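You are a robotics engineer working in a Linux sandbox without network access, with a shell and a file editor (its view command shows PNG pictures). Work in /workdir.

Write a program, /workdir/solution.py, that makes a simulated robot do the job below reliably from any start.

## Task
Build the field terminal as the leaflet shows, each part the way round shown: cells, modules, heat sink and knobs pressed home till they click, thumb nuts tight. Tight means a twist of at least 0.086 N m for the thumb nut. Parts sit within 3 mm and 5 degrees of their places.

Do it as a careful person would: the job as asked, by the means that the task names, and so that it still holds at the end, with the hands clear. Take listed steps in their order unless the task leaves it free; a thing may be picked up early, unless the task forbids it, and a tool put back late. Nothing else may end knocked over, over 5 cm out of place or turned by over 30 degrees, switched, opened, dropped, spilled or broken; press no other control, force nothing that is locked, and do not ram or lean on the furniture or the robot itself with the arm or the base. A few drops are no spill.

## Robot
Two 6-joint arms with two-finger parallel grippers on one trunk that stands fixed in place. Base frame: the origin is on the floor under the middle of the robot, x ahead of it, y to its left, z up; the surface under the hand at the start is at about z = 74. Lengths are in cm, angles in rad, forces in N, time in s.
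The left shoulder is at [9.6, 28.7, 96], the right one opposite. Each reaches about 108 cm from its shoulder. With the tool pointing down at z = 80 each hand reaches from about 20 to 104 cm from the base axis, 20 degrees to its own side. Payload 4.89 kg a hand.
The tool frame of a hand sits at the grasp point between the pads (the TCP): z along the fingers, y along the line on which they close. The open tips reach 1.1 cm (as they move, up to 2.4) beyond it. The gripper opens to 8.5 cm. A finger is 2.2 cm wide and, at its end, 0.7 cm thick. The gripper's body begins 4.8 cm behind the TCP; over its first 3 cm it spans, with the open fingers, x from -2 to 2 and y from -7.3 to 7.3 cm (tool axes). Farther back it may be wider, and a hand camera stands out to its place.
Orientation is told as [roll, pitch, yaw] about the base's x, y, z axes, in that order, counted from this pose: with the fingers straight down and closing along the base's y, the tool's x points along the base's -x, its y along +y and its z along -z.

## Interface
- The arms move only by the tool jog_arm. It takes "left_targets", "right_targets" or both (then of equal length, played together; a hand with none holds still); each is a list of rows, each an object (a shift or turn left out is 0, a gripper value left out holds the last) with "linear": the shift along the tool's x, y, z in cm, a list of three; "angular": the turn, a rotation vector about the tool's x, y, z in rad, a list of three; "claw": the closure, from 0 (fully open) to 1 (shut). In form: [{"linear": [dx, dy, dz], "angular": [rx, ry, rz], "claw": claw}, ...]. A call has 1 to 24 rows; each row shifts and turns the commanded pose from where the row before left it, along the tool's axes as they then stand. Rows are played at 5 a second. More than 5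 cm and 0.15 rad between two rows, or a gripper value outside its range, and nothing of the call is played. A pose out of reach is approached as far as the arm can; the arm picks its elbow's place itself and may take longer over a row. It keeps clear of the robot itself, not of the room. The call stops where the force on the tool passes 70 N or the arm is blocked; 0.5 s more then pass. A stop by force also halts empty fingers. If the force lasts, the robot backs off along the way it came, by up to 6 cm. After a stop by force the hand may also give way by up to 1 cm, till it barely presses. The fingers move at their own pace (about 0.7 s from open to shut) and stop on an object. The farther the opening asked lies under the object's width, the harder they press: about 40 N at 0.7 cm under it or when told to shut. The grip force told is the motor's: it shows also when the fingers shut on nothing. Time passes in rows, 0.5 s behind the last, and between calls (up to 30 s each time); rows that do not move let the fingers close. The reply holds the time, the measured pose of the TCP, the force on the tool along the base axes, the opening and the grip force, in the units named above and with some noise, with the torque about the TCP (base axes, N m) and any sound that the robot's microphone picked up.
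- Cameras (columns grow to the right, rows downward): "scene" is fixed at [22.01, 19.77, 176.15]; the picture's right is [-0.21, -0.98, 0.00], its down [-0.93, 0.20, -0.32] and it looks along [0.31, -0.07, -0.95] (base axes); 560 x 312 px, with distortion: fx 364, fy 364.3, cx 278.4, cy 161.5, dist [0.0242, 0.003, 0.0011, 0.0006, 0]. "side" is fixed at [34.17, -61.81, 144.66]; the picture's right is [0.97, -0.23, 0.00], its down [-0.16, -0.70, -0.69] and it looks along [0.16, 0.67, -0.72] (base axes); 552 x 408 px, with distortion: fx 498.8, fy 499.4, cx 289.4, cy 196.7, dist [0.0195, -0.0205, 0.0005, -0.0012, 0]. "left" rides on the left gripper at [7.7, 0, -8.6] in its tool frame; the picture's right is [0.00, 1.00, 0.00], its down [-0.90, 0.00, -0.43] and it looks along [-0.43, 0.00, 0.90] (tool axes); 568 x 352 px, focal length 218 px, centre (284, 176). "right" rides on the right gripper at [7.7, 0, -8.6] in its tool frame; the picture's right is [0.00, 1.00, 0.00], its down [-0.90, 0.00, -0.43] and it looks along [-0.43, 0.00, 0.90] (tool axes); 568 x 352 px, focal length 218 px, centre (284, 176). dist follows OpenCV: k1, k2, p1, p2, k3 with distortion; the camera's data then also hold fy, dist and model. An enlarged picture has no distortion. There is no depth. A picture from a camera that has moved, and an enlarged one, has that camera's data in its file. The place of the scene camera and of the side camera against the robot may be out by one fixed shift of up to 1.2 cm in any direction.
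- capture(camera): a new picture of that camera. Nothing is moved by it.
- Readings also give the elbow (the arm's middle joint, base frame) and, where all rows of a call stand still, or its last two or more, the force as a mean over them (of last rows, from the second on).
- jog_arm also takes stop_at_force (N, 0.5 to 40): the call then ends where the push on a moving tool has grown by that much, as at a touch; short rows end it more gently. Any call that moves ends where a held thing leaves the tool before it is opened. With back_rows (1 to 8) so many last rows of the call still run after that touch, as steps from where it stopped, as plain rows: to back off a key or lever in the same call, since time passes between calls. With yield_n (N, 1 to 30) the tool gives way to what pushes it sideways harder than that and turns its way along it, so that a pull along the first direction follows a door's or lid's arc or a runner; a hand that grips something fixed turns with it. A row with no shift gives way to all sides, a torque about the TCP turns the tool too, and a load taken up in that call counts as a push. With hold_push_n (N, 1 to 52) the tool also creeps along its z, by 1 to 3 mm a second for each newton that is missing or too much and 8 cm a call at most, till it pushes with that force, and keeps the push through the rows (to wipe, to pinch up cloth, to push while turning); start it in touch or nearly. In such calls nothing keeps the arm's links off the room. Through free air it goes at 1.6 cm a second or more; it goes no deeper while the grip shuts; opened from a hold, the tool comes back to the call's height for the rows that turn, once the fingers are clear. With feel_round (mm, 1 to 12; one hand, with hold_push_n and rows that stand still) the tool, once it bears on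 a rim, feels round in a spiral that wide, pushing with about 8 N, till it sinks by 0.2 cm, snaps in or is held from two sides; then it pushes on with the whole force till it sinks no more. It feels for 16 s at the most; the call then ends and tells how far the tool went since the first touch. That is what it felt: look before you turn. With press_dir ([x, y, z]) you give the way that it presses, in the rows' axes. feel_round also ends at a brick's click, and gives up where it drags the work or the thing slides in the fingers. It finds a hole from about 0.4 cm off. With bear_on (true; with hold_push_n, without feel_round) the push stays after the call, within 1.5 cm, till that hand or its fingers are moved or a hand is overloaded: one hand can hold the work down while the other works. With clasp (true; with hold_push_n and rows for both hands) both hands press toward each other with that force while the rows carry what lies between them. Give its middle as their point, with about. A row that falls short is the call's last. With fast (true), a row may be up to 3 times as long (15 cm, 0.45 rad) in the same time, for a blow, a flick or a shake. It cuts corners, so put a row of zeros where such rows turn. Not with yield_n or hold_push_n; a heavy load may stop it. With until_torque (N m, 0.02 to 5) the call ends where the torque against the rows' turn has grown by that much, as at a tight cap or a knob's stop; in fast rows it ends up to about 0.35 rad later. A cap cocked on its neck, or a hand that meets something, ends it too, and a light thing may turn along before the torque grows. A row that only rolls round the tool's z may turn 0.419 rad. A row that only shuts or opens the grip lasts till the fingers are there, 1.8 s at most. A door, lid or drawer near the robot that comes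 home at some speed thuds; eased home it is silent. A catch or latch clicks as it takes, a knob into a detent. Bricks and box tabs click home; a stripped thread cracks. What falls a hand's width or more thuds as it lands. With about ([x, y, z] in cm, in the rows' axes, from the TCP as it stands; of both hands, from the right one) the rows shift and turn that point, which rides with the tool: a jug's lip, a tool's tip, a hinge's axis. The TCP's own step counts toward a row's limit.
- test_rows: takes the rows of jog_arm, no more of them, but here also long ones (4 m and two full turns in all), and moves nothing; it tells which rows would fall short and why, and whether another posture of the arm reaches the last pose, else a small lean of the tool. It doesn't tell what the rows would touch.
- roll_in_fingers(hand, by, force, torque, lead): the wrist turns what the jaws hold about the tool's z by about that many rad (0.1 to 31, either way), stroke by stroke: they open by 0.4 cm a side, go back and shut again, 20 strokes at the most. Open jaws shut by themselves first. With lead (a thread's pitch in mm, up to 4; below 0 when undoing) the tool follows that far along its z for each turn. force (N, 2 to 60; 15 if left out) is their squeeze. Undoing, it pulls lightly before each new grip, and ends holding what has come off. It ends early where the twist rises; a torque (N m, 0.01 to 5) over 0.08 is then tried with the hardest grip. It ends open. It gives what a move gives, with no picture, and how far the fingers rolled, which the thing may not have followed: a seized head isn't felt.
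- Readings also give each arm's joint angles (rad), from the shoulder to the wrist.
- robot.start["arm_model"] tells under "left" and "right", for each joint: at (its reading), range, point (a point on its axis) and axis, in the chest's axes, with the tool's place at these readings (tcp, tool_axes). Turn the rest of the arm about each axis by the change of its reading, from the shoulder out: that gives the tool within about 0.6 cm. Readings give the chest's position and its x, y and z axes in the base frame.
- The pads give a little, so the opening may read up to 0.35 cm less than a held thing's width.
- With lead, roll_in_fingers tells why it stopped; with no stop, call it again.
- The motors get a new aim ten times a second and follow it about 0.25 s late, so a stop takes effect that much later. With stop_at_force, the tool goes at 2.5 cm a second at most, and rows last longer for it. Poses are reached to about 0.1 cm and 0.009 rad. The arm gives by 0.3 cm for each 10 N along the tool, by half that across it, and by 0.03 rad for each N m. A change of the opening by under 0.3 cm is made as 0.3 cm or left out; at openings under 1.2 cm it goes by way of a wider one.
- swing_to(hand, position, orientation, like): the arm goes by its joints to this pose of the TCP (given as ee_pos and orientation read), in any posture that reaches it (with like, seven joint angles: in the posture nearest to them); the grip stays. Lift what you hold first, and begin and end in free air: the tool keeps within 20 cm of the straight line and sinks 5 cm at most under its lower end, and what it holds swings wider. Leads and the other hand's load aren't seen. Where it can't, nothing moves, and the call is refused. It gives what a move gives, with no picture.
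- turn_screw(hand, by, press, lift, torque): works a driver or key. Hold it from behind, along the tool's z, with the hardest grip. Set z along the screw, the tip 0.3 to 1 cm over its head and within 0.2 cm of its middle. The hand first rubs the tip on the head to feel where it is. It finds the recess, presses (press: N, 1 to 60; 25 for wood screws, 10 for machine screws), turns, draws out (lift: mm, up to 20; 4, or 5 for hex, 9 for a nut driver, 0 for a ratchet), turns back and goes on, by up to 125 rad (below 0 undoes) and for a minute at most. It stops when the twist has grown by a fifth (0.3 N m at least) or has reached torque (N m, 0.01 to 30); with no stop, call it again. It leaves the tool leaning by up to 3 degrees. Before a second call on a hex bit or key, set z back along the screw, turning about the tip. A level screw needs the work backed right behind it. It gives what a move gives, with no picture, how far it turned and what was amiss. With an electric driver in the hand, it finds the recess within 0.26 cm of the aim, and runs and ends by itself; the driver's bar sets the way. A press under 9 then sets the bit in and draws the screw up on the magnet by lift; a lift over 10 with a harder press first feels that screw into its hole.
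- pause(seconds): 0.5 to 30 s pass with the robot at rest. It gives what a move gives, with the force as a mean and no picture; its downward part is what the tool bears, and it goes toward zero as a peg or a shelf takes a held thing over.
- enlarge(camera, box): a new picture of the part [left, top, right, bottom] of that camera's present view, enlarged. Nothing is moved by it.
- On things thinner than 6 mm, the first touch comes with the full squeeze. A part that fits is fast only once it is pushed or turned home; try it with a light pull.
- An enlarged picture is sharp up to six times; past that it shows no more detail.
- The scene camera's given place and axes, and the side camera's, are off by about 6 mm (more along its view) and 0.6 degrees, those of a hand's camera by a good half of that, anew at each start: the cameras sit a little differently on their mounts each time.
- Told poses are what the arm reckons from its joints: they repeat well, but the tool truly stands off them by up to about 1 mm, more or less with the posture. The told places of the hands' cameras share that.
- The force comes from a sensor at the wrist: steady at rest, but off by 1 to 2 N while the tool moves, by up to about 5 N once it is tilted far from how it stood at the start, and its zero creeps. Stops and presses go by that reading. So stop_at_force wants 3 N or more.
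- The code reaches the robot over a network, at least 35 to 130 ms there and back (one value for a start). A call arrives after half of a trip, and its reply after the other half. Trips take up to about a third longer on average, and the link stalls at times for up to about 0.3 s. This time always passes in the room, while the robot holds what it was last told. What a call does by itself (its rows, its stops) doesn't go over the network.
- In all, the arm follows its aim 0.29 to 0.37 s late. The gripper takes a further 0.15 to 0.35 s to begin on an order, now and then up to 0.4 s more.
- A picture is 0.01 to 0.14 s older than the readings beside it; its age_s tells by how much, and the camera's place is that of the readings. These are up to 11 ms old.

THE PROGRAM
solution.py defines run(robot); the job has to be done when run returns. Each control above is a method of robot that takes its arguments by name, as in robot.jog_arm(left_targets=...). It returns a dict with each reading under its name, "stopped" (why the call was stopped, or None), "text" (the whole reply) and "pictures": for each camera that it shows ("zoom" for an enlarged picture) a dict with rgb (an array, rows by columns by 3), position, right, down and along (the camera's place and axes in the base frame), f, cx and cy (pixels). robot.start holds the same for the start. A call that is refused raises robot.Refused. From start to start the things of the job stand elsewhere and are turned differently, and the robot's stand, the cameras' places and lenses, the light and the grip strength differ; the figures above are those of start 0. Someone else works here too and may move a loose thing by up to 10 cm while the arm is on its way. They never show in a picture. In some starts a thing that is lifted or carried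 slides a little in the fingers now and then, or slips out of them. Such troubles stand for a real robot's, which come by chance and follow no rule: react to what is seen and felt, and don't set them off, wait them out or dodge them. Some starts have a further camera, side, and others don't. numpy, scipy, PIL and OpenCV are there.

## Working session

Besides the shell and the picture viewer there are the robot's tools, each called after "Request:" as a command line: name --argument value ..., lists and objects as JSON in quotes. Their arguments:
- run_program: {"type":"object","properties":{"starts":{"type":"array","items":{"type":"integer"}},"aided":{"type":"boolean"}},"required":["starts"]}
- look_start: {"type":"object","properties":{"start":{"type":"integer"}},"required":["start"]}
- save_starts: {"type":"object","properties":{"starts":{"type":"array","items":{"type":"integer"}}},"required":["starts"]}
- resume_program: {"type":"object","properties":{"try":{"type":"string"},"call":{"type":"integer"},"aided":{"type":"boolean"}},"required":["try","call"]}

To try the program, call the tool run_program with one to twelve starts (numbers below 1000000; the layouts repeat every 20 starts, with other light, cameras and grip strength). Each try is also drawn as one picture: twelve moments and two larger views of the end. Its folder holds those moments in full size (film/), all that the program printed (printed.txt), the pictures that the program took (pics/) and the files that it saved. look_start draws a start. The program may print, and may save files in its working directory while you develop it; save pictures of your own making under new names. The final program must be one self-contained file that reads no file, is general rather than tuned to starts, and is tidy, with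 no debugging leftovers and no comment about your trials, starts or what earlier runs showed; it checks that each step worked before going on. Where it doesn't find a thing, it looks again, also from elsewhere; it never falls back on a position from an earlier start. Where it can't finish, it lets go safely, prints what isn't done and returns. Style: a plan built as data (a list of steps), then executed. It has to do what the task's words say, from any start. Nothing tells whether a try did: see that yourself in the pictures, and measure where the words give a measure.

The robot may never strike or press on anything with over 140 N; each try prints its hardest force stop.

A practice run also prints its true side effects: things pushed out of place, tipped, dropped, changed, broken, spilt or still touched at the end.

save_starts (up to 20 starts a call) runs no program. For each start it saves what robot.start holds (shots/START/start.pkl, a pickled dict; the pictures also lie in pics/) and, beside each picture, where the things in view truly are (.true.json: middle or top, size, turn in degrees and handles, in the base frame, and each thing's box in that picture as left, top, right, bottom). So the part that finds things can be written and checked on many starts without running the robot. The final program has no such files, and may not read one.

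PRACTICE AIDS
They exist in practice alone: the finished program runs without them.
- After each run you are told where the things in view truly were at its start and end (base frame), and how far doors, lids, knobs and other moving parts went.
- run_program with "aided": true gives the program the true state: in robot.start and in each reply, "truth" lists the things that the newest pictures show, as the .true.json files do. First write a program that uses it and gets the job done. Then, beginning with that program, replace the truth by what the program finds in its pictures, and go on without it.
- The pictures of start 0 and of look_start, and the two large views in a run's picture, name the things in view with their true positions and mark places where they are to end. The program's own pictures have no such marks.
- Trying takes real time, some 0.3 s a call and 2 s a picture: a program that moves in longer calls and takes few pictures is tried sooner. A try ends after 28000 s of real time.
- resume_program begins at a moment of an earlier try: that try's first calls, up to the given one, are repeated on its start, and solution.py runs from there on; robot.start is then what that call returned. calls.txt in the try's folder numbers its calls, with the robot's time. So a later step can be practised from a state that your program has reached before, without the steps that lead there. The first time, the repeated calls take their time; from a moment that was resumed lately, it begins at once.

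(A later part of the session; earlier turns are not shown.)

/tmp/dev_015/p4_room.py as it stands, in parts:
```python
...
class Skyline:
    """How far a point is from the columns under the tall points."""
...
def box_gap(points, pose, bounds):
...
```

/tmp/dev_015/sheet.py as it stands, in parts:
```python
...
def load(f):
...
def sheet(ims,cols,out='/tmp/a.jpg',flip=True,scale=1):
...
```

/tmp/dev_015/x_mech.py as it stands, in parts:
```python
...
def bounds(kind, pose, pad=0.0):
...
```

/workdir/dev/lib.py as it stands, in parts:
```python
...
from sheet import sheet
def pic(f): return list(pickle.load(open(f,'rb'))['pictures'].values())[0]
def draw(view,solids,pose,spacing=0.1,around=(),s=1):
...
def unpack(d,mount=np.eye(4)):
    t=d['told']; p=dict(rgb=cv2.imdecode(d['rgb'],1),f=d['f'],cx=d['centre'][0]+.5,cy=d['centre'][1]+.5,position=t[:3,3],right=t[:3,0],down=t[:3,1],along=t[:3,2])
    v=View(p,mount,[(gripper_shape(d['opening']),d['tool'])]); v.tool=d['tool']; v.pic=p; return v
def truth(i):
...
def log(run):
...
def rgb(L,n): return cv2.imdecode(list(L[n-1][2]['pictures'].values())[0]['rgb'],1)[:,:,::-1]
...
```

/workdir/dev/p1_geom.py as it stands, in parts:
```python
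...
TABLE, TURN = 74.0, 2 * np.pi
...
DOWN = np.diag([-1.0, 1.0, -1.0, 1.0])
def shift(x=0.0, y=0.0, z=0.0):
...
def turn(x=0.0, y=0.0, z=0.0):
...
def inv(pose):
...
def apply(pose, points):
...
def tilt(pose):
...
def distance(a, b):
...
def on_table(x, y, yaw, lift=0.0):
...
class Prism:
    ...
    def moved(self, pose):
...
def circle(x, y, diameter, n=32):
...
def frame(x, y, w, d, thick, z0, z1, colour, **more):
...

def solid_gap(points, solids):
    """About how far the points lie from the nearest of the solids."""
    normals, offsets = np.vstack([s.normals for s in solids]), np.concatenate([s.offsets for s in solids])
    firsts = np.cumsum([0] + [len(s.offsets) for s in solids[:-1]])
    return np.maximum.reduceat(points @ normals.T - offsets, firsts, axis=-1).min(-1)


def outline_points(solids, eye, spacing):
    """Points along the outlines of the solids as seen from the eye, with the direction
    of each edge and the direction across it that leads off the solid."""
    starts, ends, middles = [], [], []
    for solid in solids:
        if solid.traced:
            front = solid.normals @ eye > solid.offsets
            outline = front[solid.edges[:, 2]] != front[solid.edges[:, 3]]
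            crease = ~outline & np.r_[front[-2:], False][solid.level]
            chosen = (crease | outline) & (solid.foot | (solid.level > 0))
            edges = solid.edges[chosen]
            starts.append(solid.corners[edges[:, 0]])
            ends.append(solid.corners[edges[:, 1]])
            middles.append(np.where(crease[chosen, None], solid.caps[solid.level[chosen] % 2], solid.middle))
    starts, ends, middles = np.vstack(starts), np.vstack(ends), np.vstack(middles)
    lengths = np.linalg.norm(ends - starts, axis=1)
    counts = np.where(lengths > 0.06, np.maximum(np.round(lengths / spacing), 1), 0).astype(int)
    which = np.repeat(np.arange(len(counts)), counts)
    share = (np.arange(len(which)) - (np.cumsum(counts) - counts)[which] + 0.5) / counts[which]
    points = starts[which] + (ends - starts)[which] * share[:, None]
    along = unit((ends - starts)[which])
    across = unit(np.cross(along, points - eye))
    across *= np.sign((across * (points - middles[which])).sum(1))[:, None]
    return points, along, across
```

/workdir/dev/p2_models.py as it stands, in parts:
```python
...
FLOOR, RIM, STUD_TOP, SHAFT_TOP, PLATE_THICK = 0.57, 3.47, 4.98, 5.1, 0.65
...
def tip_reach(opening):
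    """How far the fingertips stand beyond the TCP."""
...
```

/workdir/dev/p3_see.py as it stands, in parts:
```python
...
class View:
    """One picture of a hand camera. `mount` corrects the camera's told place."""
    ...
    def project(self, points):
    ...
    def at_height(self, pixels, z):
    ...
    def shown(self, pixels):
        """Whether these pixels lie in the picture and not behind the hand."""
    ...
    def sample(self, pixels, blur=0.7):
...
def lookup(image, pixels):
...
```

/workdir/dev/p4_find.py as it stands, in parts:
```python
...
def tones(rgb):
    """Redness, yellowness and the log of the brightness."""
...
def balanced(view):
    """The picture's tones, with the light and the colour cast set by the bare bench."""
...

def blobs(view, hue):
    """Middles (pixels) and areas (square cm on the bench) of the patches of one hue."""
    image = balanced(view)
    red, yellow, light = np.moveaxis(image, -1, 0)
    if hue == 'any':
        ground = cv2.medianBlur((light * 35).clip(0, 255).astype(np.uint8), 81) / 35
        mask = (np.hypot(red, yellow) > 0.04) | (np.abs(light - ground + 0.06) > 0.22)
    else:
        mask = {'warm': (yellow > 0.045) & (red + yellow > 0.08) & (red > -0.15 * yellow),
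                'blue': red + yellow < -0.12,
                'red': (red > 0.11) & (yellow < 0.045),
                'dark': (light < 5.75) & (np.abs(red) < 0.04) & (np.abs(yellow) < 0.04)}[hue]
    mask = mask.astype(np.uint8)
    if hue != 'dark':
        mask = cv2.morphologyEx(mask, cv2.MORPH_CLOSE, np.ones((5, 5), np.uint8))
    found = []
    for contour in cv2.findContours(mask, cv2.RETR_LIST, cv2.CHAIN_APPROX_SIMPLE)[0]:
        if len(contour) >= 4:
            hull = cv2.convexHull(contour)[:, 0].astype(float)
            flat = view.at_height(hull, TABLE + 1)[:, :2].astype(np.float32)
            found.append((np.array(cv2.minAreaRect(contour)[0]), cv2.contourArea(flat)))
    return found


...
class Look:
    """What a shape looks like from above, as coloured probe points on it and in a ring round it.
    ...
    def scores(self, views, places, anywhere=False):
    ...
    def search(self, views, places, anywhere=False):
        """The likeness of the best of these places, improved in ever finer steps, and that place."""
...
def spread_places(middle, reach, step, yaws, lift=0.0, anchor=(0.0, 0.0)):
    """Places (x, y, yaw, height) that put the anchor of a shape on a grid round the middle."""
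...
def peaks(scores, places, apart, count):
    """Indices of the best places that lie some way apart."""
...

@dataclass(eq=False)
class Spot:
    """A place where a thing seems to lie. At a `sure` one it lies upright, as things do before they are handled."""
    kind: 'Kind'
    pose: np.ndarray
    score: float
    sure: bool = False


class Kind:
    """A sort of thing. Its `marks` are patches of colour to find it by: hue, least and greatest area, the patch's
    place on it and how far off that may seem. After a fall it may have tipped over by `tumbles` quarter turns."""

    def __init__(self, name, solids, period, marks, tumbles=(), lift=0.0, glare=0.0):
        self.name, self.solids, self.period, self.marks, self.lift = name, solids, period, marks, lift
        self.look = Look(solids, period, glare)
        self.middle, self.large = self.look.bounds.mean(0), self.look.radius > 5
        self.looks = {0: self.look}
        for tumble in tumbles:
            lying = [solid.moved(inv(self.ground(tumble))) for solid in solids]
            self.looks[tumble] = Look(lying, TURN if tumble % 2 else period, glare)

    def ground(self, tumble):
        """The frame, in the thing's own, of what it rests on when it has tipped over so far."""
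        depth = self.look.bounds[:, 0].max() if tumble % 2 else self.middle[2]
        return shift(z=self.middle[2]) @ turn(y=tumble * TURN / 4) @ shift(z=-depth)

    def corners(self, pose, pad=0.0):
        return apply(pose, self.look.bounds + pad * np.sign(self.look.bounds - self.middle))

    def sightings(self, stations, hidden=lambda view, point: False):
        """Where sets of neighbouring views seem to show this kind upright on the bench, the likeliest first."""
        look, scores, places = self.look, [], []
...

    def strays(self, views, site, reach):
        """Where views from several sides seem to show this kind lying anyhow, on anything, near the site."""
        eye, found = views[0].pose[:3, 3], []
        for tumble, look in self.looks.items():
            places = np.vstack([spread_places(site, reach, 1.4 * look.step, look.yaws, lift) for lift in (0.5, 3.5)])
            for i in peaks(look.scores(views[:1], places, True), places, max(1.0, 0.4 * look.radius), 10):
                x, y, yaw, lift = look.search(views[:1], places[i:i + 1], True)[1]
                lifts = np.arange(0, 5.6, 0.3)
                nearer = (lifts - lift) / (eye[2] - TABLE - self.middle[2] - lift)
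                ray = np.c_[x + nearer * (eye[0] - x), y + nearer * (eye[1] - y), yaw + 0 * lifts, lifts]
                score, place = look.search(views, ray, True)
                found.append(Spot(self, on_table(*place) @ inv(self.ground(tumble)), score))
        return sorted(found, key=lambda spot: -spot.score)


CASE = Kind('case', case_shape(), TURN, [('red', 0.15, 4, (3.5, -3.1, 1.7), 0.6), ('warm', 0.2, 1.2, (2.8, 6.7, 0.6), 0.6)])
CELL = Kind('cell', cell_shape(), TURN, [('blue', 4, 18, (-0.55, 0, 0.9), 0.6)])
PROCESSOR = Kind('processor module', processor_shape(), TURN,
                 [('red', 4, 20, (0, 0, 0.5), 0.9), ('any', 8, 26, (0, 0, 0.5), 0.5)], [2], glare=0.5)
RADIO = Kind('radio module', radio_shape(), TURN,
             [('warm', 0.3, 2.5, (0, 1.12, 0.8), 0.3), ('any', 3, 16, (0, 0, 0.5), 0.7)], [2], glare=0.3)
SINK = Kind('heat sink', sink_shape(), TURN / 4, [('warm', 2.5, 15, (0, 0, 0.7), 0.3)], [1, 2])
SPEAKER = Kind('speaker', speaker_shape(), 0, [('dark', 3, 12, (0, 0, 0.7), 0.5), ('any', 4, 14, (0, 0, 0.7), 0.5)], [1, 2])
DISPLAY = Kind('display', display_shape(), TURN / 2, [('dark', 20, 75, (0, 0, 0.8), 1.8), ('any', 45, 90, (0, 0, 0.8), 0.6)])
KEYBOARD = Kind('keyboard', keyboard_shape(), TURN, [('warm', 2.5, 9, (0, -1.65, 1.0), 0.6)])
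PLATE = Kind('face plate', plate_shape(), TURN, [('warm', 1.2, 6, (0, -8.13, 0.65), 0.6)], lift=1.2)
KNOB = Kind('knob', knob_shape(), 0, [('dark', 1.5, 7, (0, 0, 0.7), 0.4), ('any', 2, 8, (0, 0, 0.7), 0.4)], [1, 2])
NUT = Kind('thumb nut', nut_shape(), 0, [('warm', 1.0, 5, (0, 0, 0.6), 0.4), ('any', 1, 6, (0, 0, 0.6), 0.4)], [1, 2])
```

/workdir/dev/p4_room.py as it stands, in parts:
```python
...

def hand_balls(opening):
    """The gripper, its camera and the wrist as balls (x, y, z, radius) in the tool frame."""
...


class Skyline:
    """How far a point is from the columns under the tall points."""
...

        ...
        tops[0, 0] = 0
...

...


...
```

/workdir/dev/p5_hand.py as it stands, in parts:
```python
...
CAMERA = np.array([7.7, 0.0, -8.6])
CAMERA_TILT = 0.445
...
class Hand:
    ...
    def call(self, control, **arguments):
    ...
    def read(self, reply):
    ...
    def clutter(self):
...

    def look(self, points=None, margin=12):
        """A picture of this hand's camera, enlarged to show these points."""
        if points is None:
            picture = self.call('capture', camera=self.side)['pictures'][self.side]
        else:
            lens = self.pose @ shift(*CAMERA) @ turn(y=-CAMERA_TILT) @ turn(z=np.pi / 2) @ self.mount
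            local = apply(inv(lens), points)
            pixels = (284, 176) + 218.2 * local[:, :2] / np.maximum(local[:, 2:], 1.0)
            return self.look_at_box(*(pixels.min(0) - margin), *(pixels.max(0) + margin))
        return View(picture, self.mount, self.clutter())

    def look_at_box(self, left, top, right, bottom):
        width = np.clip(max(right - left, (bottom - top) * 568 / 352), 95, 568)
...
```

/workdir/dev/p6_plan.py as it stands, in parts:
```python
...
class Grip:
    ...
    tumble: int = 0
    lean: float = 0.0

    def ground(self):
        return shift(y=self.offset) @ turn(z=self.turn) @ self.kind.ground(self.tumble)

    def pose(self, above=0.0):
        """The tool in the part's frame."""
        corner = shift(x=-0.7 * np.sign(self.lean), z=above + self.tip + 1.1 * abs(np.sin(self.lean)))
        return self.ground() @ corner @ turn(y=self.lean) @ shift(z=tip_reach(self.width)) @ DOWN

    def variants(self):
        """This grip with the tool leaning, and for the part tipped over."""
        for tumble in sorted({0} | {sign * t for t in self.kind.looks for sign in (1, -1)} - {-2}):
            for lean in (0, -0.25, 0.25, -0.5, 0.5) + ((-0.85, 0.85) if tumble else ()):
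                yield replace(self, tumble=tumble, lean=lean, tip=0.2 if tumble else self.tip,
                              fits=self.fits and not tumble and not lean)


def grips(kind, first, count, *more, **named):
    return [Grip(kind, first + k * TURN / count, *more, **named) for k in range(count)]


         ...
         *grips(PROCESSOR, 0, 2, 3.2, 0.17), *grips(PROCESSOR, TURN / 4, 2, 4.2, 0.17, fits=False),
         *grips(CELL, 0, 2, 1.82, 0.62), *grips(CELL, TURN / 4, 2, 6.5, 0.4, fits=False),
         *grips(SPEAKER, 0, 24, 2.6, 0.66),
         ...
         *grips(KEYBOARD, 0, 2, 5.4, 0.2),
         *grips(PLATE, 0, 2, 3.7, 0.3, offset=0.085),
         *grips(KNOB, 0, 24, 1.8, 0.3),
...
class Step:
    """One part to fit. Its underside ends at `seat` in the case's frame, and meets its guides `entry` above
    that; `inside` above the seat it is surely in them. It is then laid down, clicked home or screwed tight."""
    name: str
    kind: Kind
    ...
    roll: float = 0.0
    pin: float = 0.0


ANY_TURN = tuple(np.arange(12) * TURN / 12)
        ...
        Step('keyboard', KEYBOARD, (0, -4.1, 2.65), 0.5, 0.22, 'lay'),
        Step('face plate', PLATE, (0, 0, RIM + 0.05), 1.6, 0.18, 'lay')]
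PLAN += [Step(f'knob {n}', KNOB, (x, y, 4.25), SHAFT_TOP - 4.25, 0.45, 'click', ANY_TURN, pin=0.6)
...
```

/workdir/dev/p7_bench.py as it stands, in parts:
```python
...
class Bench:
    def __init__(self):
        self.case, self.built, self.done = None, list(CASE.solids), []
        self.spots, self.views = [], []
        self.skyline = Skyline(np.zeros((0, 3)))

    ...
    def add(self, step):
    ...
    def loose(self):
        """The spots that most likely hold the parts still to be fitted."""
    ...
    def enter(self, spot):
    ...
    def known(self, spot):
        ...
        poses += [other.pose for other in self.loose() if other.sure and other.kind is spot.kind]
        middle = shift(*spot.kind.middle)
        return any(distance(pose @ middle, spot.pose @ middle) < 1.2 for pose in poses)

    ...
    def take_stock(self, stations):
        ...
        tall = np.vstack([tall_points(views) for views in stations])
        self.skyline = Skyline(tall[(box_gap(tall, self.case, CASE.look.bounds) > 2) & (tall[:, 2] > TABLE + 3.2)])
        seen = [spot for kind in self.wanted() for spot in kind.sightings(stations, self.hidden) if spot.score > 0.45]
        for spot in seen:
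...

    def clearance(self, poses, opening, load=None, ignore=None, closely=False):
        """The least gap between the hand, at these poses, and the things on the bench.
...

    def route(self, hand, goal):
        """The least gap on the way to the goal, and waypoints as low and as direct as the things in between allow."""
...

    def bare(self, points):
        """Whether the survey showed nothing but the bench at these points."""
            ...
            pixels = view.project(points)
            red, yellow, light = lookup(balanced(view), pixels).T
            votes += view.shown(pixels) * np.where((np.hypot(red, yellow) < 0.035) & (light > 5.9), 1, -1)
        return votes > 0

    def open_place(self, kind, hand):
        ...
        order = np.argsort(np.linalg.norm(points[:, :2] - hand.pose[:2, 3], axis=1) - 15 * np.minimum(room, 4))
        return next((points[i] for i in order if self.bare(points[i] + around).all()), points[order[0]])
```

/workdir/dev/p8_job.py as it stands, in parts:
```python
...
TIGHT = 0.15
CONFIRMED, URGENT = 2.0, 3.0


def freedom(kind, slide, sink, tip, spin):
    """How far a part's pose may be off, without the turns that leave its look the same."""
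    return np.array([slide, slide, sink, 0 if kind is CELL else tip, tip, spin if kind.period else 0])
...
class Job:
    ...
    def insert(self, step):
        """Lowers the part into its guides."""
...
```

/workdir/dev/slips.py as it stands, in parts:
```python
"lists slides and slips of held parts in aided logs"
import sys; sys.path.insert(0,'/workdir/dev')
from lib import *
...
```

View /tmp/a.jpg

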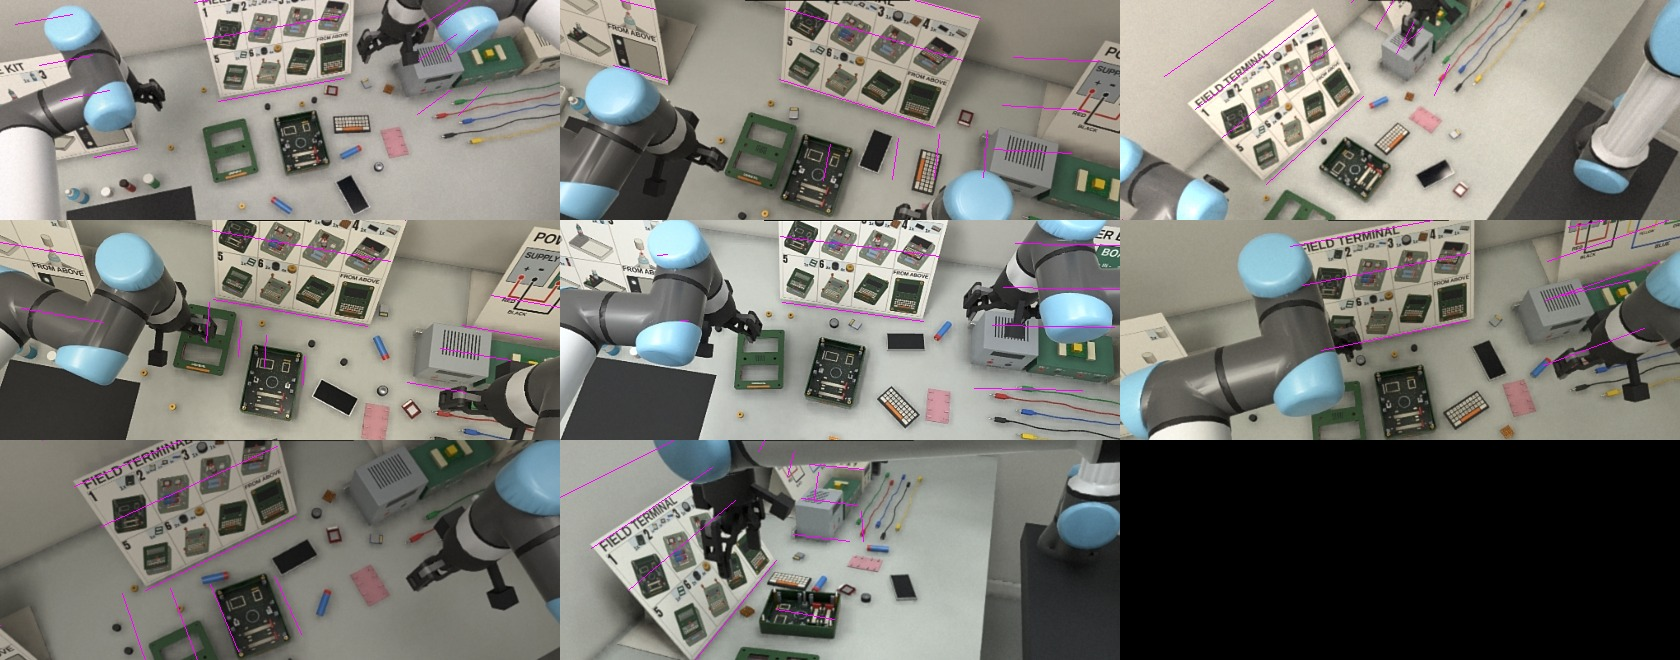

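```bash
cd /workdir; cat > /tmp/k4.py <<'E'
import sys; sys.path.insert(0,'/workdir/dev')
from lib import *
ims=[]
for run in ('016_start6','016_start2','016_start3','016_start15'):
    s,L=log(run); seen=set(); plate=None; got=0
    for n,(nm,k,r) in enumerate(L,1):
        T=r.get('truth') or []
        for t in T:
            if t['name']=='face plate' and plate is None: plate=t['centre']
        if not r['pictures']: continue
        p=dict(list(r['pictures'].values())[0]); p['rgb']=None
        class V: pass
        R=np.c_[p['right'],p['down'],p['along']]; pr=lambda q:(lambda c:(p['cx']+p['f']*c[0]/c[2],p['cy']+p['f']*c[1]/c[2],p['f']/c[2]))((np.array(q)-p['position'])@R)
        for t in T:
            u,v,sc=pr(t['centre'])
            if 'knob' in t['name'] and t['tilt']>25 and 30<u<540 and 30<v<320 and sc>22 and len([x for x in seen if x[0]==tuple(t['centre'])])<2:
                seen.add((tuple(t['centre']),n)); im=rgb(L,n).copy(); cv2.putText(im,f"{run} {n} tilt {t['tilt']}",(5,20),0,.7,(0,0,255),2); ims.append(im)
            if t['name']=='face plate' and t['centre'][2]>77.5 and got<1 and run in('016_start6','016_start15'):
                u,v,sc=pr(plate)
                if 120<u<440 and 80<v<230: got+=1; ims.append(rgb(L,n).copy())
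print(len(ims)); sheet(ims[:9],3,flip=False)
E
python3 /tmp/k4.py
```

```text
5
```

View /tmp/a.jpg

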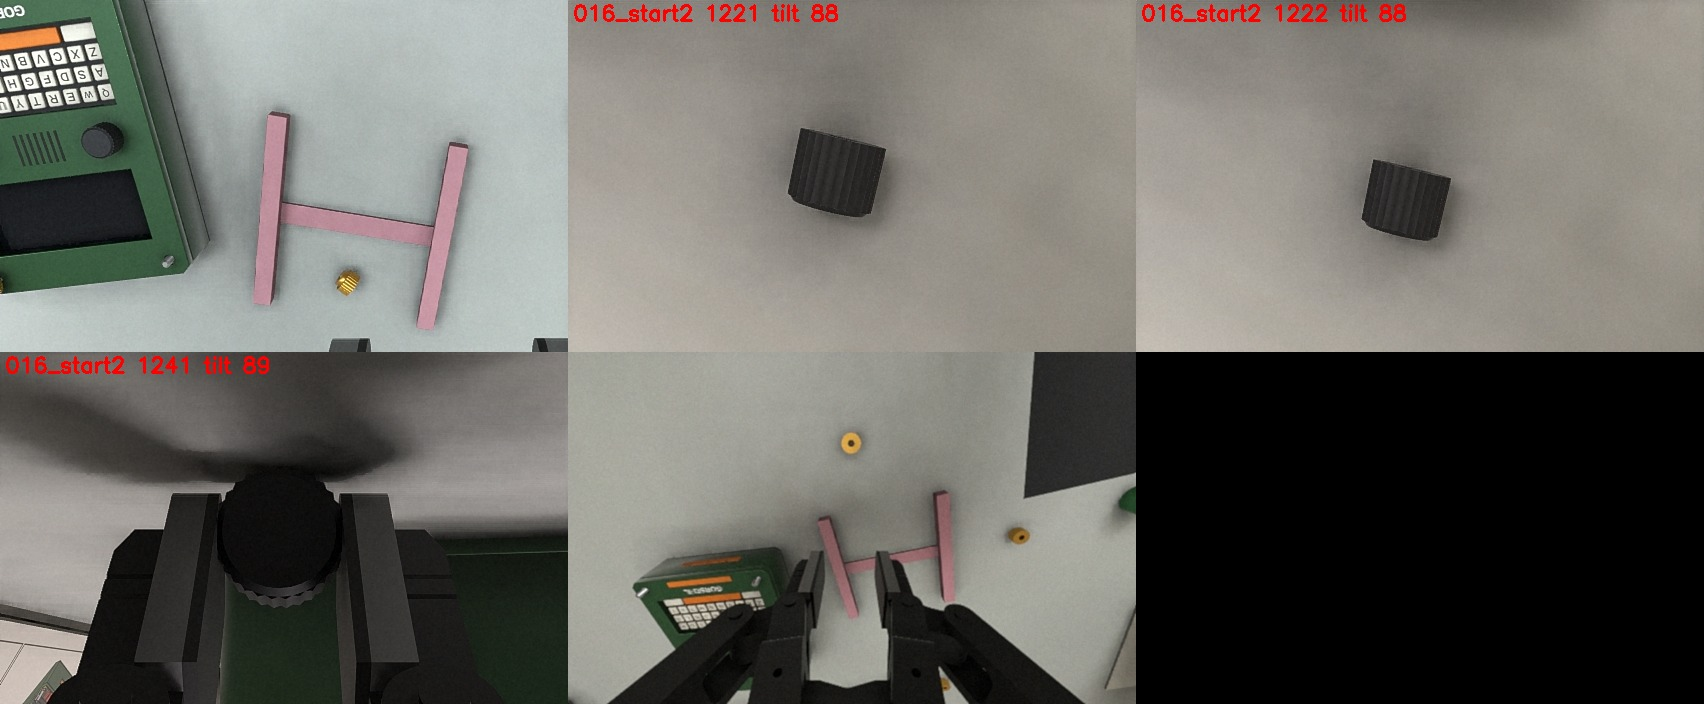

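```bash
cd /workdir; grep -n -i "cell" dev/x_mech.py dev/x_land.py | cut -c1-220; for r in runs/0{08,09,10,11,12,13}_start*/; do echo $r $(grep -o -E "CELL[^\n]{0,60}1\.8[0-9]*, [0-9.]+" $r/solution.py | head -1) $(grep -o -E "roll=-?[0-9.]+" $r/solution.py | tr '\n' ' '); done | tail -9; for r in 016_start15 016_start6 016_start2; do awk '/=====/{c=($0~/cell/)} c&&/touch \[|push|HEARD/' runs/$r/notes.txt | cut -c1-90 | head -8; done
```

```text
dev/x_mech.py:1:TRUE_NAME = {'case': 'terminal case', 'cell': 'battery cell', 'speaker': 'round speaker', 'display': 'display unit',
dev/x_mech.py:9:        Step(CELL, (0, -6.2, 0.66), 1.82, (0, 2 * Q), 0.6, 1.27, lean=-0.2),
dev/x_mech.py:10:        Step(CELL, (0, -3.1, 0.66), 1.82, (0, 2 * Q), 0.6, 1.27, lean=-0.2),
dev/x_mech.py:84:        yawsp = .1 if kind.period else 1e-4; rollsp = 1e-4 if kind is CELL else .05
runs/008_start7/
runs/008_start8/
runs/008_start9/
runs/009_start0/
runs/010_start18/
runs/010_start6/
runs/011_start6/
runs/012_start6/
runs/013_start6/
[207 375s]   touch [-0.    0.    0.62] [ 0.3  0.7 -1.2]
[208 376s]    HEARD snap
[208 376s]   push 15 -0.01 [ 0.2  0.3 13.3]
[450 907s]   touch [0.   0.03 0.65] [0.  0.3 0.7]
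[451 909s]    HEARD snap
[451 909s]   push 15 0.02 [-0.7  0.9  9.6]
[157 270s]   touch [ 0.02 -0.    0.56] [ 0.   0.  -0.2]
[158 272s]    HEARD snap
[158 272s]   push 15 -0.05 [-3.  -2.2 13.6]
[276 451s]   touch [-0.03  0.04  0.61] [0.2 0.7 0.1]
[277 453s]    HEARD snap
[277 453s]   push 15 0.04 [-3.9 -1.8 13.8]
[558 1196s]   touch [-0.01  0.02  0.55] [-0.1  0.7 -0.5]
[559 1198s]    HEARD snap
[559 1198s]   push 15 -0.03 [-3.4 -2.  13.6]
[586 1249s]   touch [ 0.02 -0.    0.61] [ 0.2 -0.2  1.3]
[587 1251s]    HEARD snap
[587 1251s]   push 15 -0.03 [-2.6 -1.3 11.6]
```

```bash
cd /workdir; python3 - <<'E'
import sys; sys.path.insert(0,'/workdir/dev')
from lib import *
s,L=log('016_start2'); 
ns=[n for n in range(540,566) if L[n-1][2]['pictures']]; print(ns)
ims=[rgb(L,n) for n in (ns[0],ns[1],ns[4],ns[5])]
f=cv2.imread('runs/016_start15/film/02_'+[x for x in os.listdir('runs/016_start15/film') if x.startswith('02_')][0][3:]); print(f.shape)
sheet(ims,2,flip=False)
E
```

```text
[540, 544, 546, 549, 552, 553, 564, 565]
(400, 640, 3)
```

View /tmp/a.jpg

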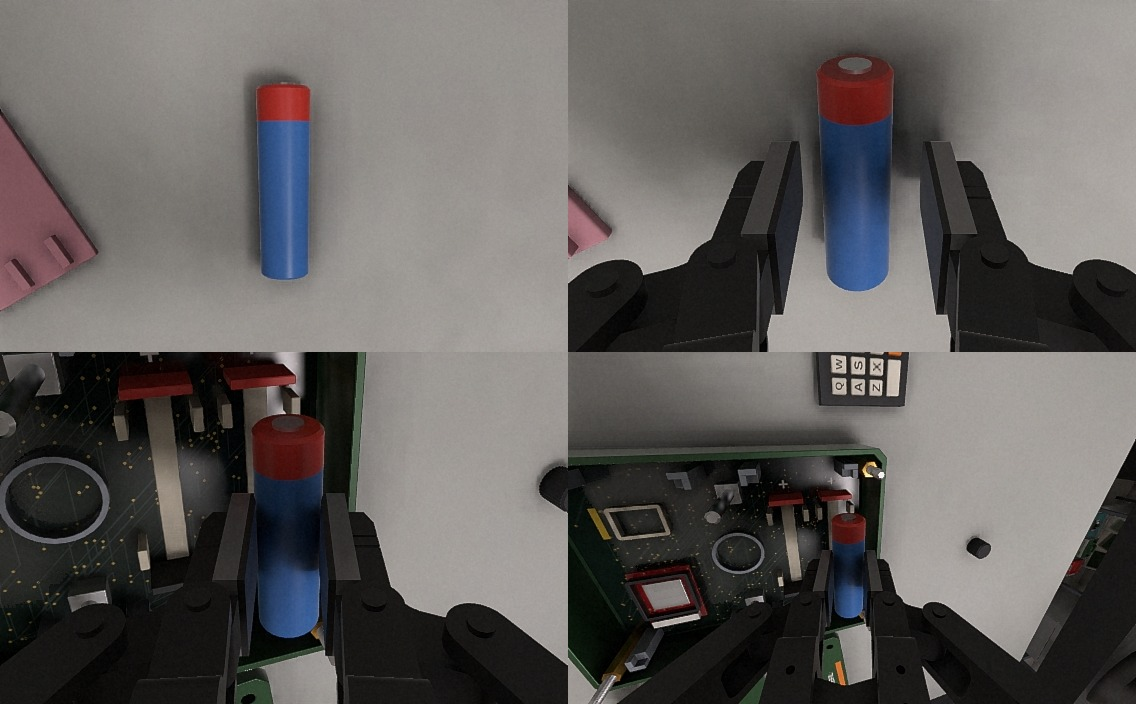

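```bash
cd /workdir; mkdir -p /tmp/dev_016; cp dev/*.py /tmp/dev_016/; python3 - <<'E'
import re
def sub(f,a,b,n=1):
    s=open(f).read(); assert s.count(a)>=1,(f,a); open(f,'w').write(s.replace(a,b) if n==0 else s.replace(a,b,n))
def between(f,a,b,new):
    s=open(f).read(); i=s.index(a); j=s.index(b,i); open(f,'w').write(s[:i]+new+s[j:])
# ---- room
f='dev/p4_room.py'
between(f,'def hand_balls','class Skyline','''def leaflet_points(points):
    """The whole of the leaflets on which some of these points lie. They lean back, so their tops go unseen."""
    uphill, normal = np.array([0.5, 0.0, 0.866]), np.array([-0.866, 0.0, 0.5])
    patches = [points[near] - point for point, near in zip(points, cKDTree(points).query_ball_point(points, 4.0))]
    on_board = np.array([len(patch) >= 12 and np.ptp(patch[:, 2]) > 3.5 and np.mean(np.abs(patch @ normal) < 0.6) > 0.9
                         for patch in patches], bool)
    feet = points[on_board] - uphill * (points[on_board, 2:] - TABLE) / uphill[2]
    steps = [length * uphill + (0, side, 0) for length in np.arange(0, 33, 0.5) for side in (-0.5, 0.5)]
    return (feet[:, None] + np.array(steps)).reshape(-1, 3)


def hand_balls(opening):
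    """The gripper, its camera and the wrist as balls (x, y, z, radius) in the tool frame."""
    tip, y = tip_reach(opening), opening / 2
    elbow = -6.2 - 0.3 * opening
    finger = [(x, y + 0.35, tip - 0.35, 0.35) for x in (-0.8, 0, 0.8)]
    finger += [(x, y + 0.63, tip - height, 0.63) for x in (-0.5, 0.5) for height in (1.15, 2.1)]
    finger += [(0, y + 0.9, tip - 3.1, 1.15), (0, y + 1.9, tip - 4.8, 1.4), (0, y / 2 + 4.2, (tip - 5 + elbow) / 2, 1.0),
               (0, 5.6 + 0.1 * y, elbow, 1.1), (0, y / 2 + 1, -5, 2.0)]
    body = [(0, 0, -9, 3.4), (0, 0, -13, 3.9), (7.7, 0, -10.5, 2.4), (4.5, 0, -12, 2.2), (-3.8, 0, -10.7, 2.1),
            (0, 0, -18, 4.3), (0, 0, -25, 5.5)]
    return np.array(finger + [(x, -y, z, r) for x, y, z, r in finger] + body)


''')
# ---- find
f='dev/p4_find.py'
sub(f,'''def blobs(view, hue):''','''def bare(shades):
    """Whether balanced tones may be those of the bench."""
    return (np.hypot(shades[..., 0], shades[..., 1]) < 0.035) & (shades[..., 2] > 5.9)


def blobs(view, hue):''')
between(f,'@dataclass(eq=False)\nclass Spot','class Kind','''@dataclass(eq=False)
class Spot:
    """A place where a thing seems to lie. At a `sure` one it lies upright, as things do before they are handled;
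    one that is `astray` only tells where it was last seen."""
    kind: 'Kind'
    pose: np.ndarray
    score: float
    sure: bool = False
    astray: bool = False

    @property
    def middle(self):
        return apply(self.pose, self.kind.middle)


''')
between(f,'class Kind','    def corners(self','''class Kind:
    """A sort of thing. Its `marks` are patches of colour to find it by: hue, least and greatest area, the patch's
    place on it and how far off that may seem. After a fall it may have tipped over by `tumbles` quarter turns."""

    def __init__(self, name, solids, period, marks, tumbles=(), lift=0.0, glare=0.0):
        self.name, self.solids, self.period, self.marks, self.lift = name, solids, period, marks, lift
        self.look, self.tumbles = Look(solids, period, glare), tumbles
        self.middle, self.large = self.look.bounds.mean(0), self.look.radius > 5
        self.vertices = np.vstack([solid.corners for solid in solids])
        self.stances = [(np.eye(4), self.look)]
        for tumble in tumbles:
            for spin in np.arange(0, period, TURN / 4) if period and tumble == 1 else [0.0]:
                stance = inv(self.ground(tumble, spin))
                lying = [solid.moved(stance) for solid in solids]
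                self.stances.append((stance, Look(lying, TURN if tumble == 1 else period, glare)))

    def ground(self, tumble, spin):
        """The frame, in the thing's own, of what it rests on when it has tipped over so far in this direction."""
        pose = shift(z=self.middle[2]) @ turn(z=spin) @ turn(y=tumble * TURN / 4)
        return pose @ shift(z=apply(inv(pose), self.vertices)[:, 2].min())

''')
between(f,'    def strays(self','CASE = Kind','''    def strays(self, views, site, reach):
        """Where views from several sides seem to show this kind lying anyhow, on anything, near the site."""
        eye, found = views[0].pose[:3, 3], []
        for stance, look in self.stances:
            places = np.vstack([spread_places(site, reach, 1.4 * look.step, look.yaws, lift) for lift in (0.5, 3.5)])
            spots = []
            for i in peaks(look.scores(views[:1], places, True), places, max(1.0, 0.4 * look.radius), 3):
                x, y, yaw, lift = look.search(views[:1], places[i:i + 1], True)[1]
                lifts = np.arange(0, 5.6, 0.3)
                nearer = (lifts - lift) / (eye[2] - TABLE - self.middle[2] - lift)
                ray = np.c_[x + nearer * (eye[0] - x), y + nearer * (eye[1] - y), yaw + 0 * lifts, lifts]
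                score, place = look.search(views, ray, True)
                spots.append(Spot(self, on_table(*place) @ stance, score))
            middles = np.array([spot.middle for spot in spots])
            found += [spots[i] for i in peaks([spot.score for spot in spots], middles, 0.5, 2)]
        return sorted(found, key=lambda spot: -spot.score)


class Change:
    """How much has appeared, on the scale of a part, since an earlier picture was taken from the same place.
    What is pictured has since been carried by `moved`. Whatever lies at a `vacated` spot counts as new,
    and nothing within the outline of the `masked` points does."""

    def __init__(self, kind, before, now, moved, vacated, masked=()):
        self.view, self.level = now, TABLE + 1.5
        pixels = np.stack(np.meshgrid(*map(np.arange, now.size)), -1)
        points = now.at_height(pixels.reshape(-1, 2), self.level).reshape(*pixels.shape[:2], 3)
        earlier = before.project(apply(inv(moved), points))
        old, new = tones(before.sample(earlier, 1.0)), tones(now.sample(pixels, 1.0))
        old += np.median(new - old, axis=(0, 1))
        near = np.ones((5, 5), np.uint8)
        beyond = np.max([np.maximum(a - cv2.dilate(b, near), cv2.erode(b, near) - a) for a, b in ((old, new), (new, old))], axis=0)
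        changed = np.clip(np.linalg.norm(beyond.clip(0) / (0.025, 0.025, 0.1), axis=-1) - 0.4, 0, 1)
        for spot in vacated:
            changed[box_gap(points * (1, 1, 0), spot.pose - shift(z=spot.pose[2, 3]) + np.eye(4), kind.look.bounds) < 0.6] = 1
        changed *= now.shown(pixels) & before.shown(earlier) & ~bare(balanced(now))
        changed = changed.astype(np.float32)
        if len(masked):
            cv2.fillConvexPoly(changed, cv2.convexHull(now.project(masked).astype(np.int32)), 0)
        side = np.sqrt(np.ptp(kind.look.bounds, axis=0)[:2].prod()) * now.f / (now.pose[2, 3] - self.level)
        self.amount, self.points, self.apart = cv2.GaussianBlur(changed, (0, 0), 0.35 * side), points, kind.look.radius + 1.5

    def at(self, point):
        return float(lookup(self.amount, self.view.project(point[None]))[0, 0])

    def sites(self):
        """The points of the bench round which most has changed."""
        crests = (self.amount > 0.1) & (self.amount == cv2.dilate(self.amount, np.ones((9, 9), np.uint8)))
        return self.points[crests][peaks(self.amount[crests], self.points[crests], self.apart, 3)]


''')
sub(f,"spot.pose - shift(z=spot.pose[2, 3]) + np.eye(4), kind.look.bounds","shift(z=-spot.pose[2, 3]) @ spot.pose, kind.look.bounds")
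sub(f,"(0, 0, 0.5), 0.5)], [2], glare=0.5)","(0, 0, 0.5), 0.5)], [1, 2], glare=0.5)")
sub(f,"(0, 0, 0.5), 0.7)], [2], glare=0.3)","(0, 0, 0.5), 0.7)], [1, 2], glare=0.3)")
# ---- plan
f='dev/p6_plan.py'
between(f,'    def ground(self)','def grips(','''    def ground(self):
        return shift(y=self.offset) @ self.kind.ground(self.tumble, self.turn)

    def pose(self, above=0.0):
        """The tool in the part's frame."""
        corner = shift(x=-0.7 * np.sign(self.lean), z=above + self.tip + 1.1 * abs(np.sin(self.lean)))
        return self.ground() @ corner @ turn(y=self.lean) @ shift(z=tip_reach(self.width)) @ DOWN

    def variants(self, pose):
        """This grip for a part that lies so, maybe tipped over: with the tool leaning, and less deep."""
        for tumble in (0, -1, 1, 2) if self.kind.tumbles else (0,):
            if tilt(pose @ replace(self, tumble=tumble).ground()) < 0.8:
                for lean, less in product((0, -0.25, 0.25, -0.5, 0.5) + ((-0.85, 0.85) if tumble else ()), (0, 0.3)):
                    yield replace(self, tumble=tumble, lean=lean, tip=less + (0.2 if tumble else self.tip), less=less,
                                  fits=self.fits and not tumble and not lean)


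''')
sub(f,"    lean: float = 0.0\n","    lean: float = 0.0\n    less: float = 0.0\n")
sub(f,"*grips(CELL, 0, 2, 1.82, 0.62)","*grips(CELL, 0, 2, 1.82, 0.38)")
sub(f,"*grips(PLATE, 0, 2, 3.7, 0.3, offset=0.085)","*grips(PLATE, 0, 2, 3.7, -0.1, offset=0.085)")
sub(f,"""    that; `inside` above the seat it is surely in them. It is then laid down, clicked home or screwed tight.\"\"\"""",
"""    that; `inside` above the seat it is surely in them. It is then laid down, clicked home or screwed tight.
    Where the fingertips would meet the parts below, it is let go at `hang` above the seat.\"\"\"""")
sub(f,"    pin: float = 0.0\n","    pin: float = 0.0\n    hang: float = 0.0\n")
sub(f,"(0, 0, RIM + 0.05), 1.6, 0.18, 'lay')]","(0, 0, RIM + 0.05), 1.6, 0.7, 'lay', hang=0.4)]")
# ---- views know how they were taken
f='dev/p5_hand.py'
between(f,'    def look(self, points','    def look_at_box','''    def look(self, points=None, margin=12):
        """A picture of this hand's camera, enlarged to show these points."""
        if points is None:
            return View(self.call('capture', camera=self.side)['pictures'][self.side], self.mount, self.clutter())
        lens = self.pose @ shift(*CAMERA) @ turn(y=-CAMERA_TILT) @ turn(z=np.pi / 2) @ self.mount
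        local = apply(inv(lens), points)
        pixels = (284, 176) + 218.2 * local[:, :2] / np.maximum(local[:, 2:], 1.0)
        return self.look_at_box(*(pixels.min(0) - margin), *(pixels.max(0) + margin))

''')
# ---- bench
f='dev/p7_bench.py'
sub(f,"        self.spots, self.views = [], []\n","        self.spots, self.vacated, self.views = [], [], []\n")
sub(f,'''        middle = shift(*spot.kind.middle)
        return any(distance(pose @ middle, spot.pose @ middle) < 1.2 for pose in poses)''',
'''        return any(np.linalg.norm(apply(pose, spot.kind.middle) - spot.middle) < 1.2 for pose in poses)

    def lose(self, kind, pose):
        """Notes that a part has to be looked for, round this pose."""
        self.enter(Spot(kind, pose, URGENT, astray=True))''')
sub(f,'''        self.skyline = Skyline(tall[(box_gap(tall, self.case, CASE.look.bounds) > 2) & (tall[:, 2] > TABLE + 3.2)])
''','''        tall = tall[(box_gap(tall, self.case, CASE.look.bounds) > 2) & (tall[:, 2] > TABLE + 3.2)]
        self.skyline = Skyline(np.vstack([tall, leaflet_points(tall)]))
''')
between(f,'    def clearance(','    def route(','''    def clearance(self, poses, opening, load=None, ignore=None, case=None):
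        """The least gap between the hand, at these poses, and the things on the bench.
        The case counts as a closed box unless its solids are given."""
        balls = hand_balls(opening)
        if load:
            balls = np.vstack([balls, np.c_[load.kind.corners(load.pose), np.zeros(8)]])
        points = np.array([apply(pose, balls[:, :3]) for pose in poses])
        gaps = [self.skyline.gap(points)]
        gaps += [box_gap(points, s.pose, s.kind.look.bounds) + 0.2 for s in self.loose() if s.sure and s is not ignore]
        if case:
            gaps.append(case.gap(apply(inv(self.case), points)))
        elif self.case is not None:
            gaps.append(box_gap(points, self.case, CASE.look.bounds * (1, 1, 1.1)) + 0.2)
        return float((np.min(gaps, axis=0) - balls[:, 3]).min())

''')
sub(f,'''            red, yellow, light = lookup(balanced(view), pixels).T
            votes += view.shown(pixels) * np.where((np.hypot(red, yellow) < 0.035) & (light > 5.9), 1, -1)''',
'''            votes += view.shown(pixels) * np.where(bare(lookup(balanced(view), pixels)), 1, -1)''')
sub(f,"    def bare(self, points):","    def free(self, points):"); sub(f,"self.bare(points[i]","self.free(points[i]")
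sub(f,'@dataclass(eq=False)\nclass Load','CONFIRMED, URGENT = 2.0, 3.0\n\n\n@dataclass(eq=False)\nclass Load')
between('dev/p1_geom.py','def solid_gap','def outline_points','''class Solids:
    """Tells about how far points lie from the nearest of some prisms; inside one the gap is negative."""

    def __init__(self, solids):
        self.normals, self.offsets = np.vstack([s.normals for s in solids]), np.concatenate([s.offsets for s in solids])
        self.firsts = np.cumsum([0] + [len(s.offsets) for s in solids[:-1]])

    def gap(self, points):
        return np.maximum.reduceat(points @ self.normals.T - self.offsets, self.firsts, axis=-1).min(-1)


''')
E
cat > /tmp/k5.py <<'E'
import sys; sys.path.insert(0,'/workdir/dev')
from lib import *
T=pickle.load(open('/tmp/tall.pkl','rb')); ims=[]
for i,P in T.items():
    P=P[P[:,2]>77.2]; Q=leaflet_points(P); im=np.full((90*4,140*4,3),255,np.uint8); px=lambda p:(int((70-p[1])*4),int((112-p[0])*4))
    for A in (Q[np.argsort(Q[:,2])][::7],P[np.argsort(P[:,2])]):
        for p in A: cv2.circle(im,px(p),1,cv2.applyColorMap(np.uint8([[min((p[2]-74)/29,1)*255]]),cv2.COLORMAP_JET)[0,0].tolist(),-1)
    for t in truth(i): cv2.circle(im,px(t['centre']),3,(0,0,0),-1)
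    ims.append(im)
sheet(ims,3,flip=False)
E
python3 /tmp/k5.py
```

```text
(no output)
```

View /tmp/a.jpg

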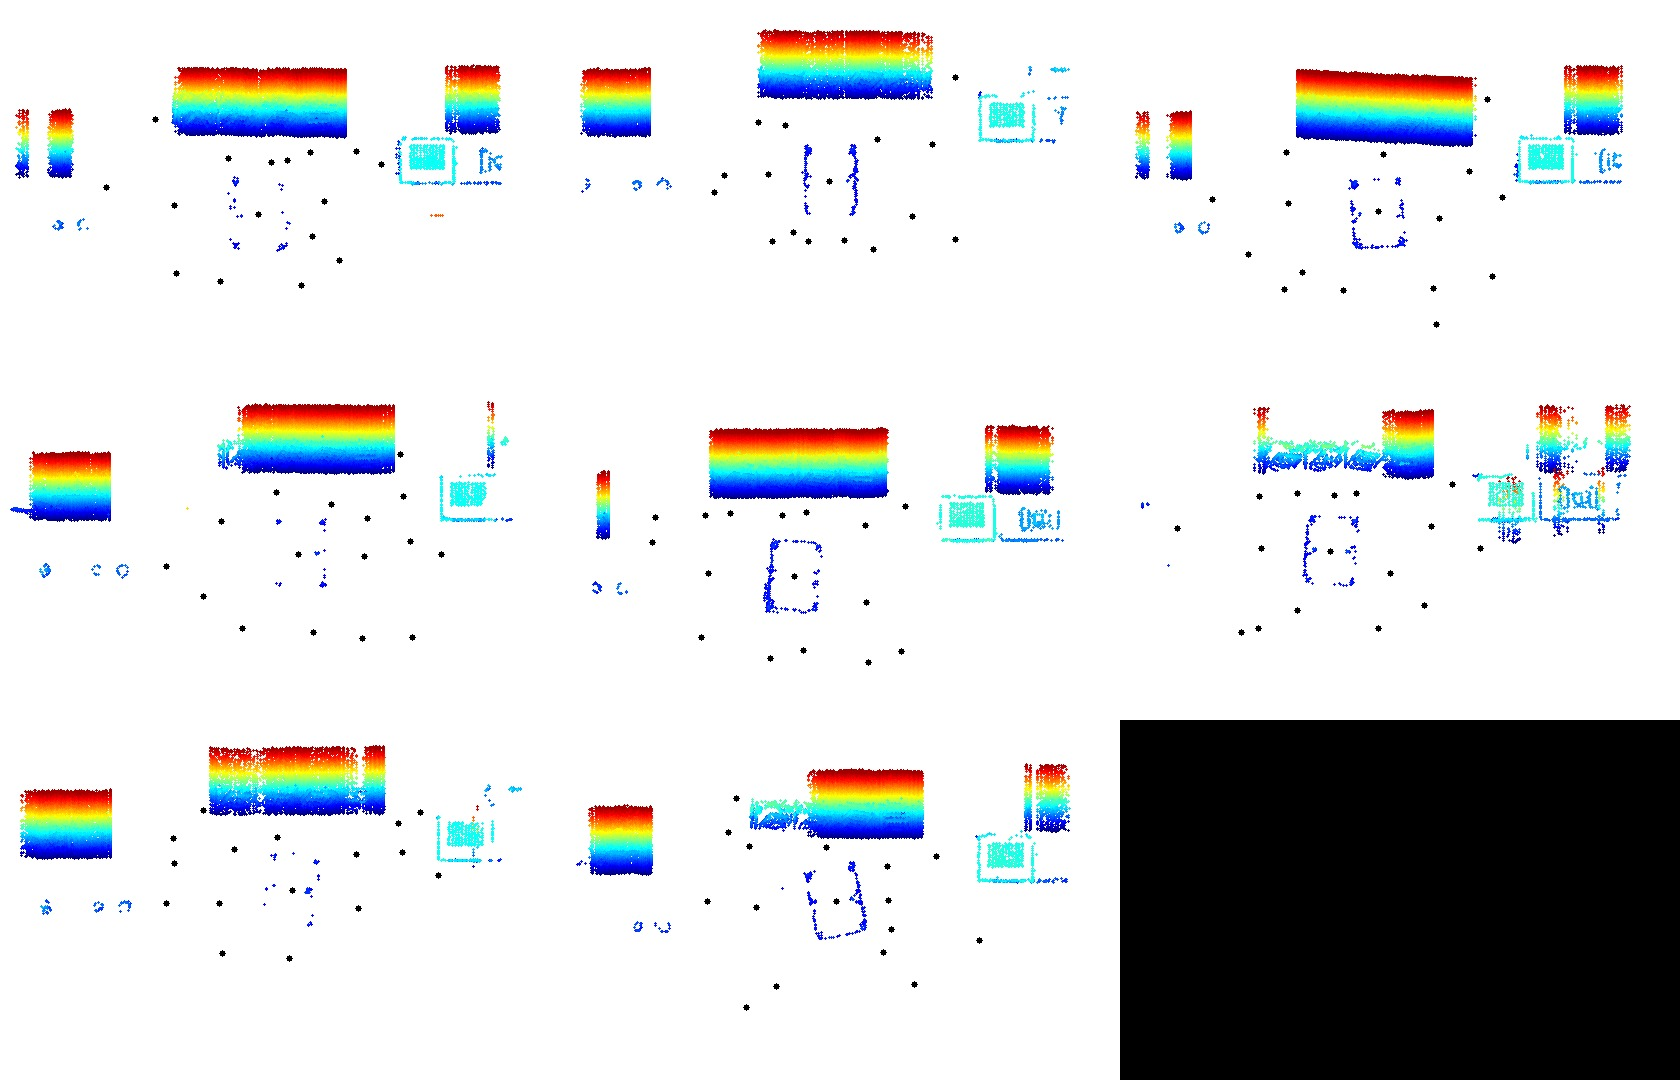

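```bash
cd /workdir; cat > /tmp/ed.py <<'E'
def sub(f,a,b,n=1):
    s=open(f).read(); assert s.count(a)>=1,(f,a); open(f,'w').write(s.replace(a,b) if n==0 else s.replace(a,b,n))
def between(f,a,b,new):
    s=open(f).read(); i=s.index(a); j=s.index(b,i); open(f,'w').write(s[:i]+new+s[j:])
P={n:f'/workdir/dev/p{n}_{m}.py' for n,m in ((1,'geom'),(2,'models'),(3,'see'),(5,'hand'),(6,'plan'),(7,'bench'),(8,'job'))}; P[4]='/workdir/dev/p4_find.py'; P['r']='/workdir/dev/p4_room.py'
E
python3 - <<'E'
exec(open('/tmp/ed.py').read())
between(P['r'],'def leaflet_points','def hand_balls','''def leaflet_points(points):
    """The whole of the leaflets on which some of these points lie. They lean back, so their tops go unseen."""
    uphill = np.array([0.5, 0.0, 0.866])
    feet = points - uphill * (points[:, 2:] - TABLE) / uphill[2]
    squeezed = feet[:, :2] / (0.8, 5.0)
    heights = [points[near, 2] for near in cKDTree(squeezed).query_ball_point(squeezed, 1.0)]
    on_board = np.array([len(z) >= 20 and len(np.unique(z // 0.8)) >= 7 and np.ptp(np.percentile(z, (25, 75))) > 2
                         for z in heights], bool)
    steps = [length * uphill + (0, side, 0) for length in np.arange(0, 33, 0.5) for side in (-0.5, 0.5)]
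    return (feet[on_board, None] + np.array(steps)).reshape(-1, 3)


''')
E
python3 /tmp/k5.py; python3 -c "
import cv2; i=cv2.imread('/tmp/a.jpg'); cv2.imwrite('/tmp/a.jpg',cv2.resize(i,None,fx=.7,fy=.7,interpolation=cv2.INTER_AREA))"
```

```text
Still running in the background as job /tmp/bash_jobs.1000/83e9e2a3f871 (pid 4511).
```

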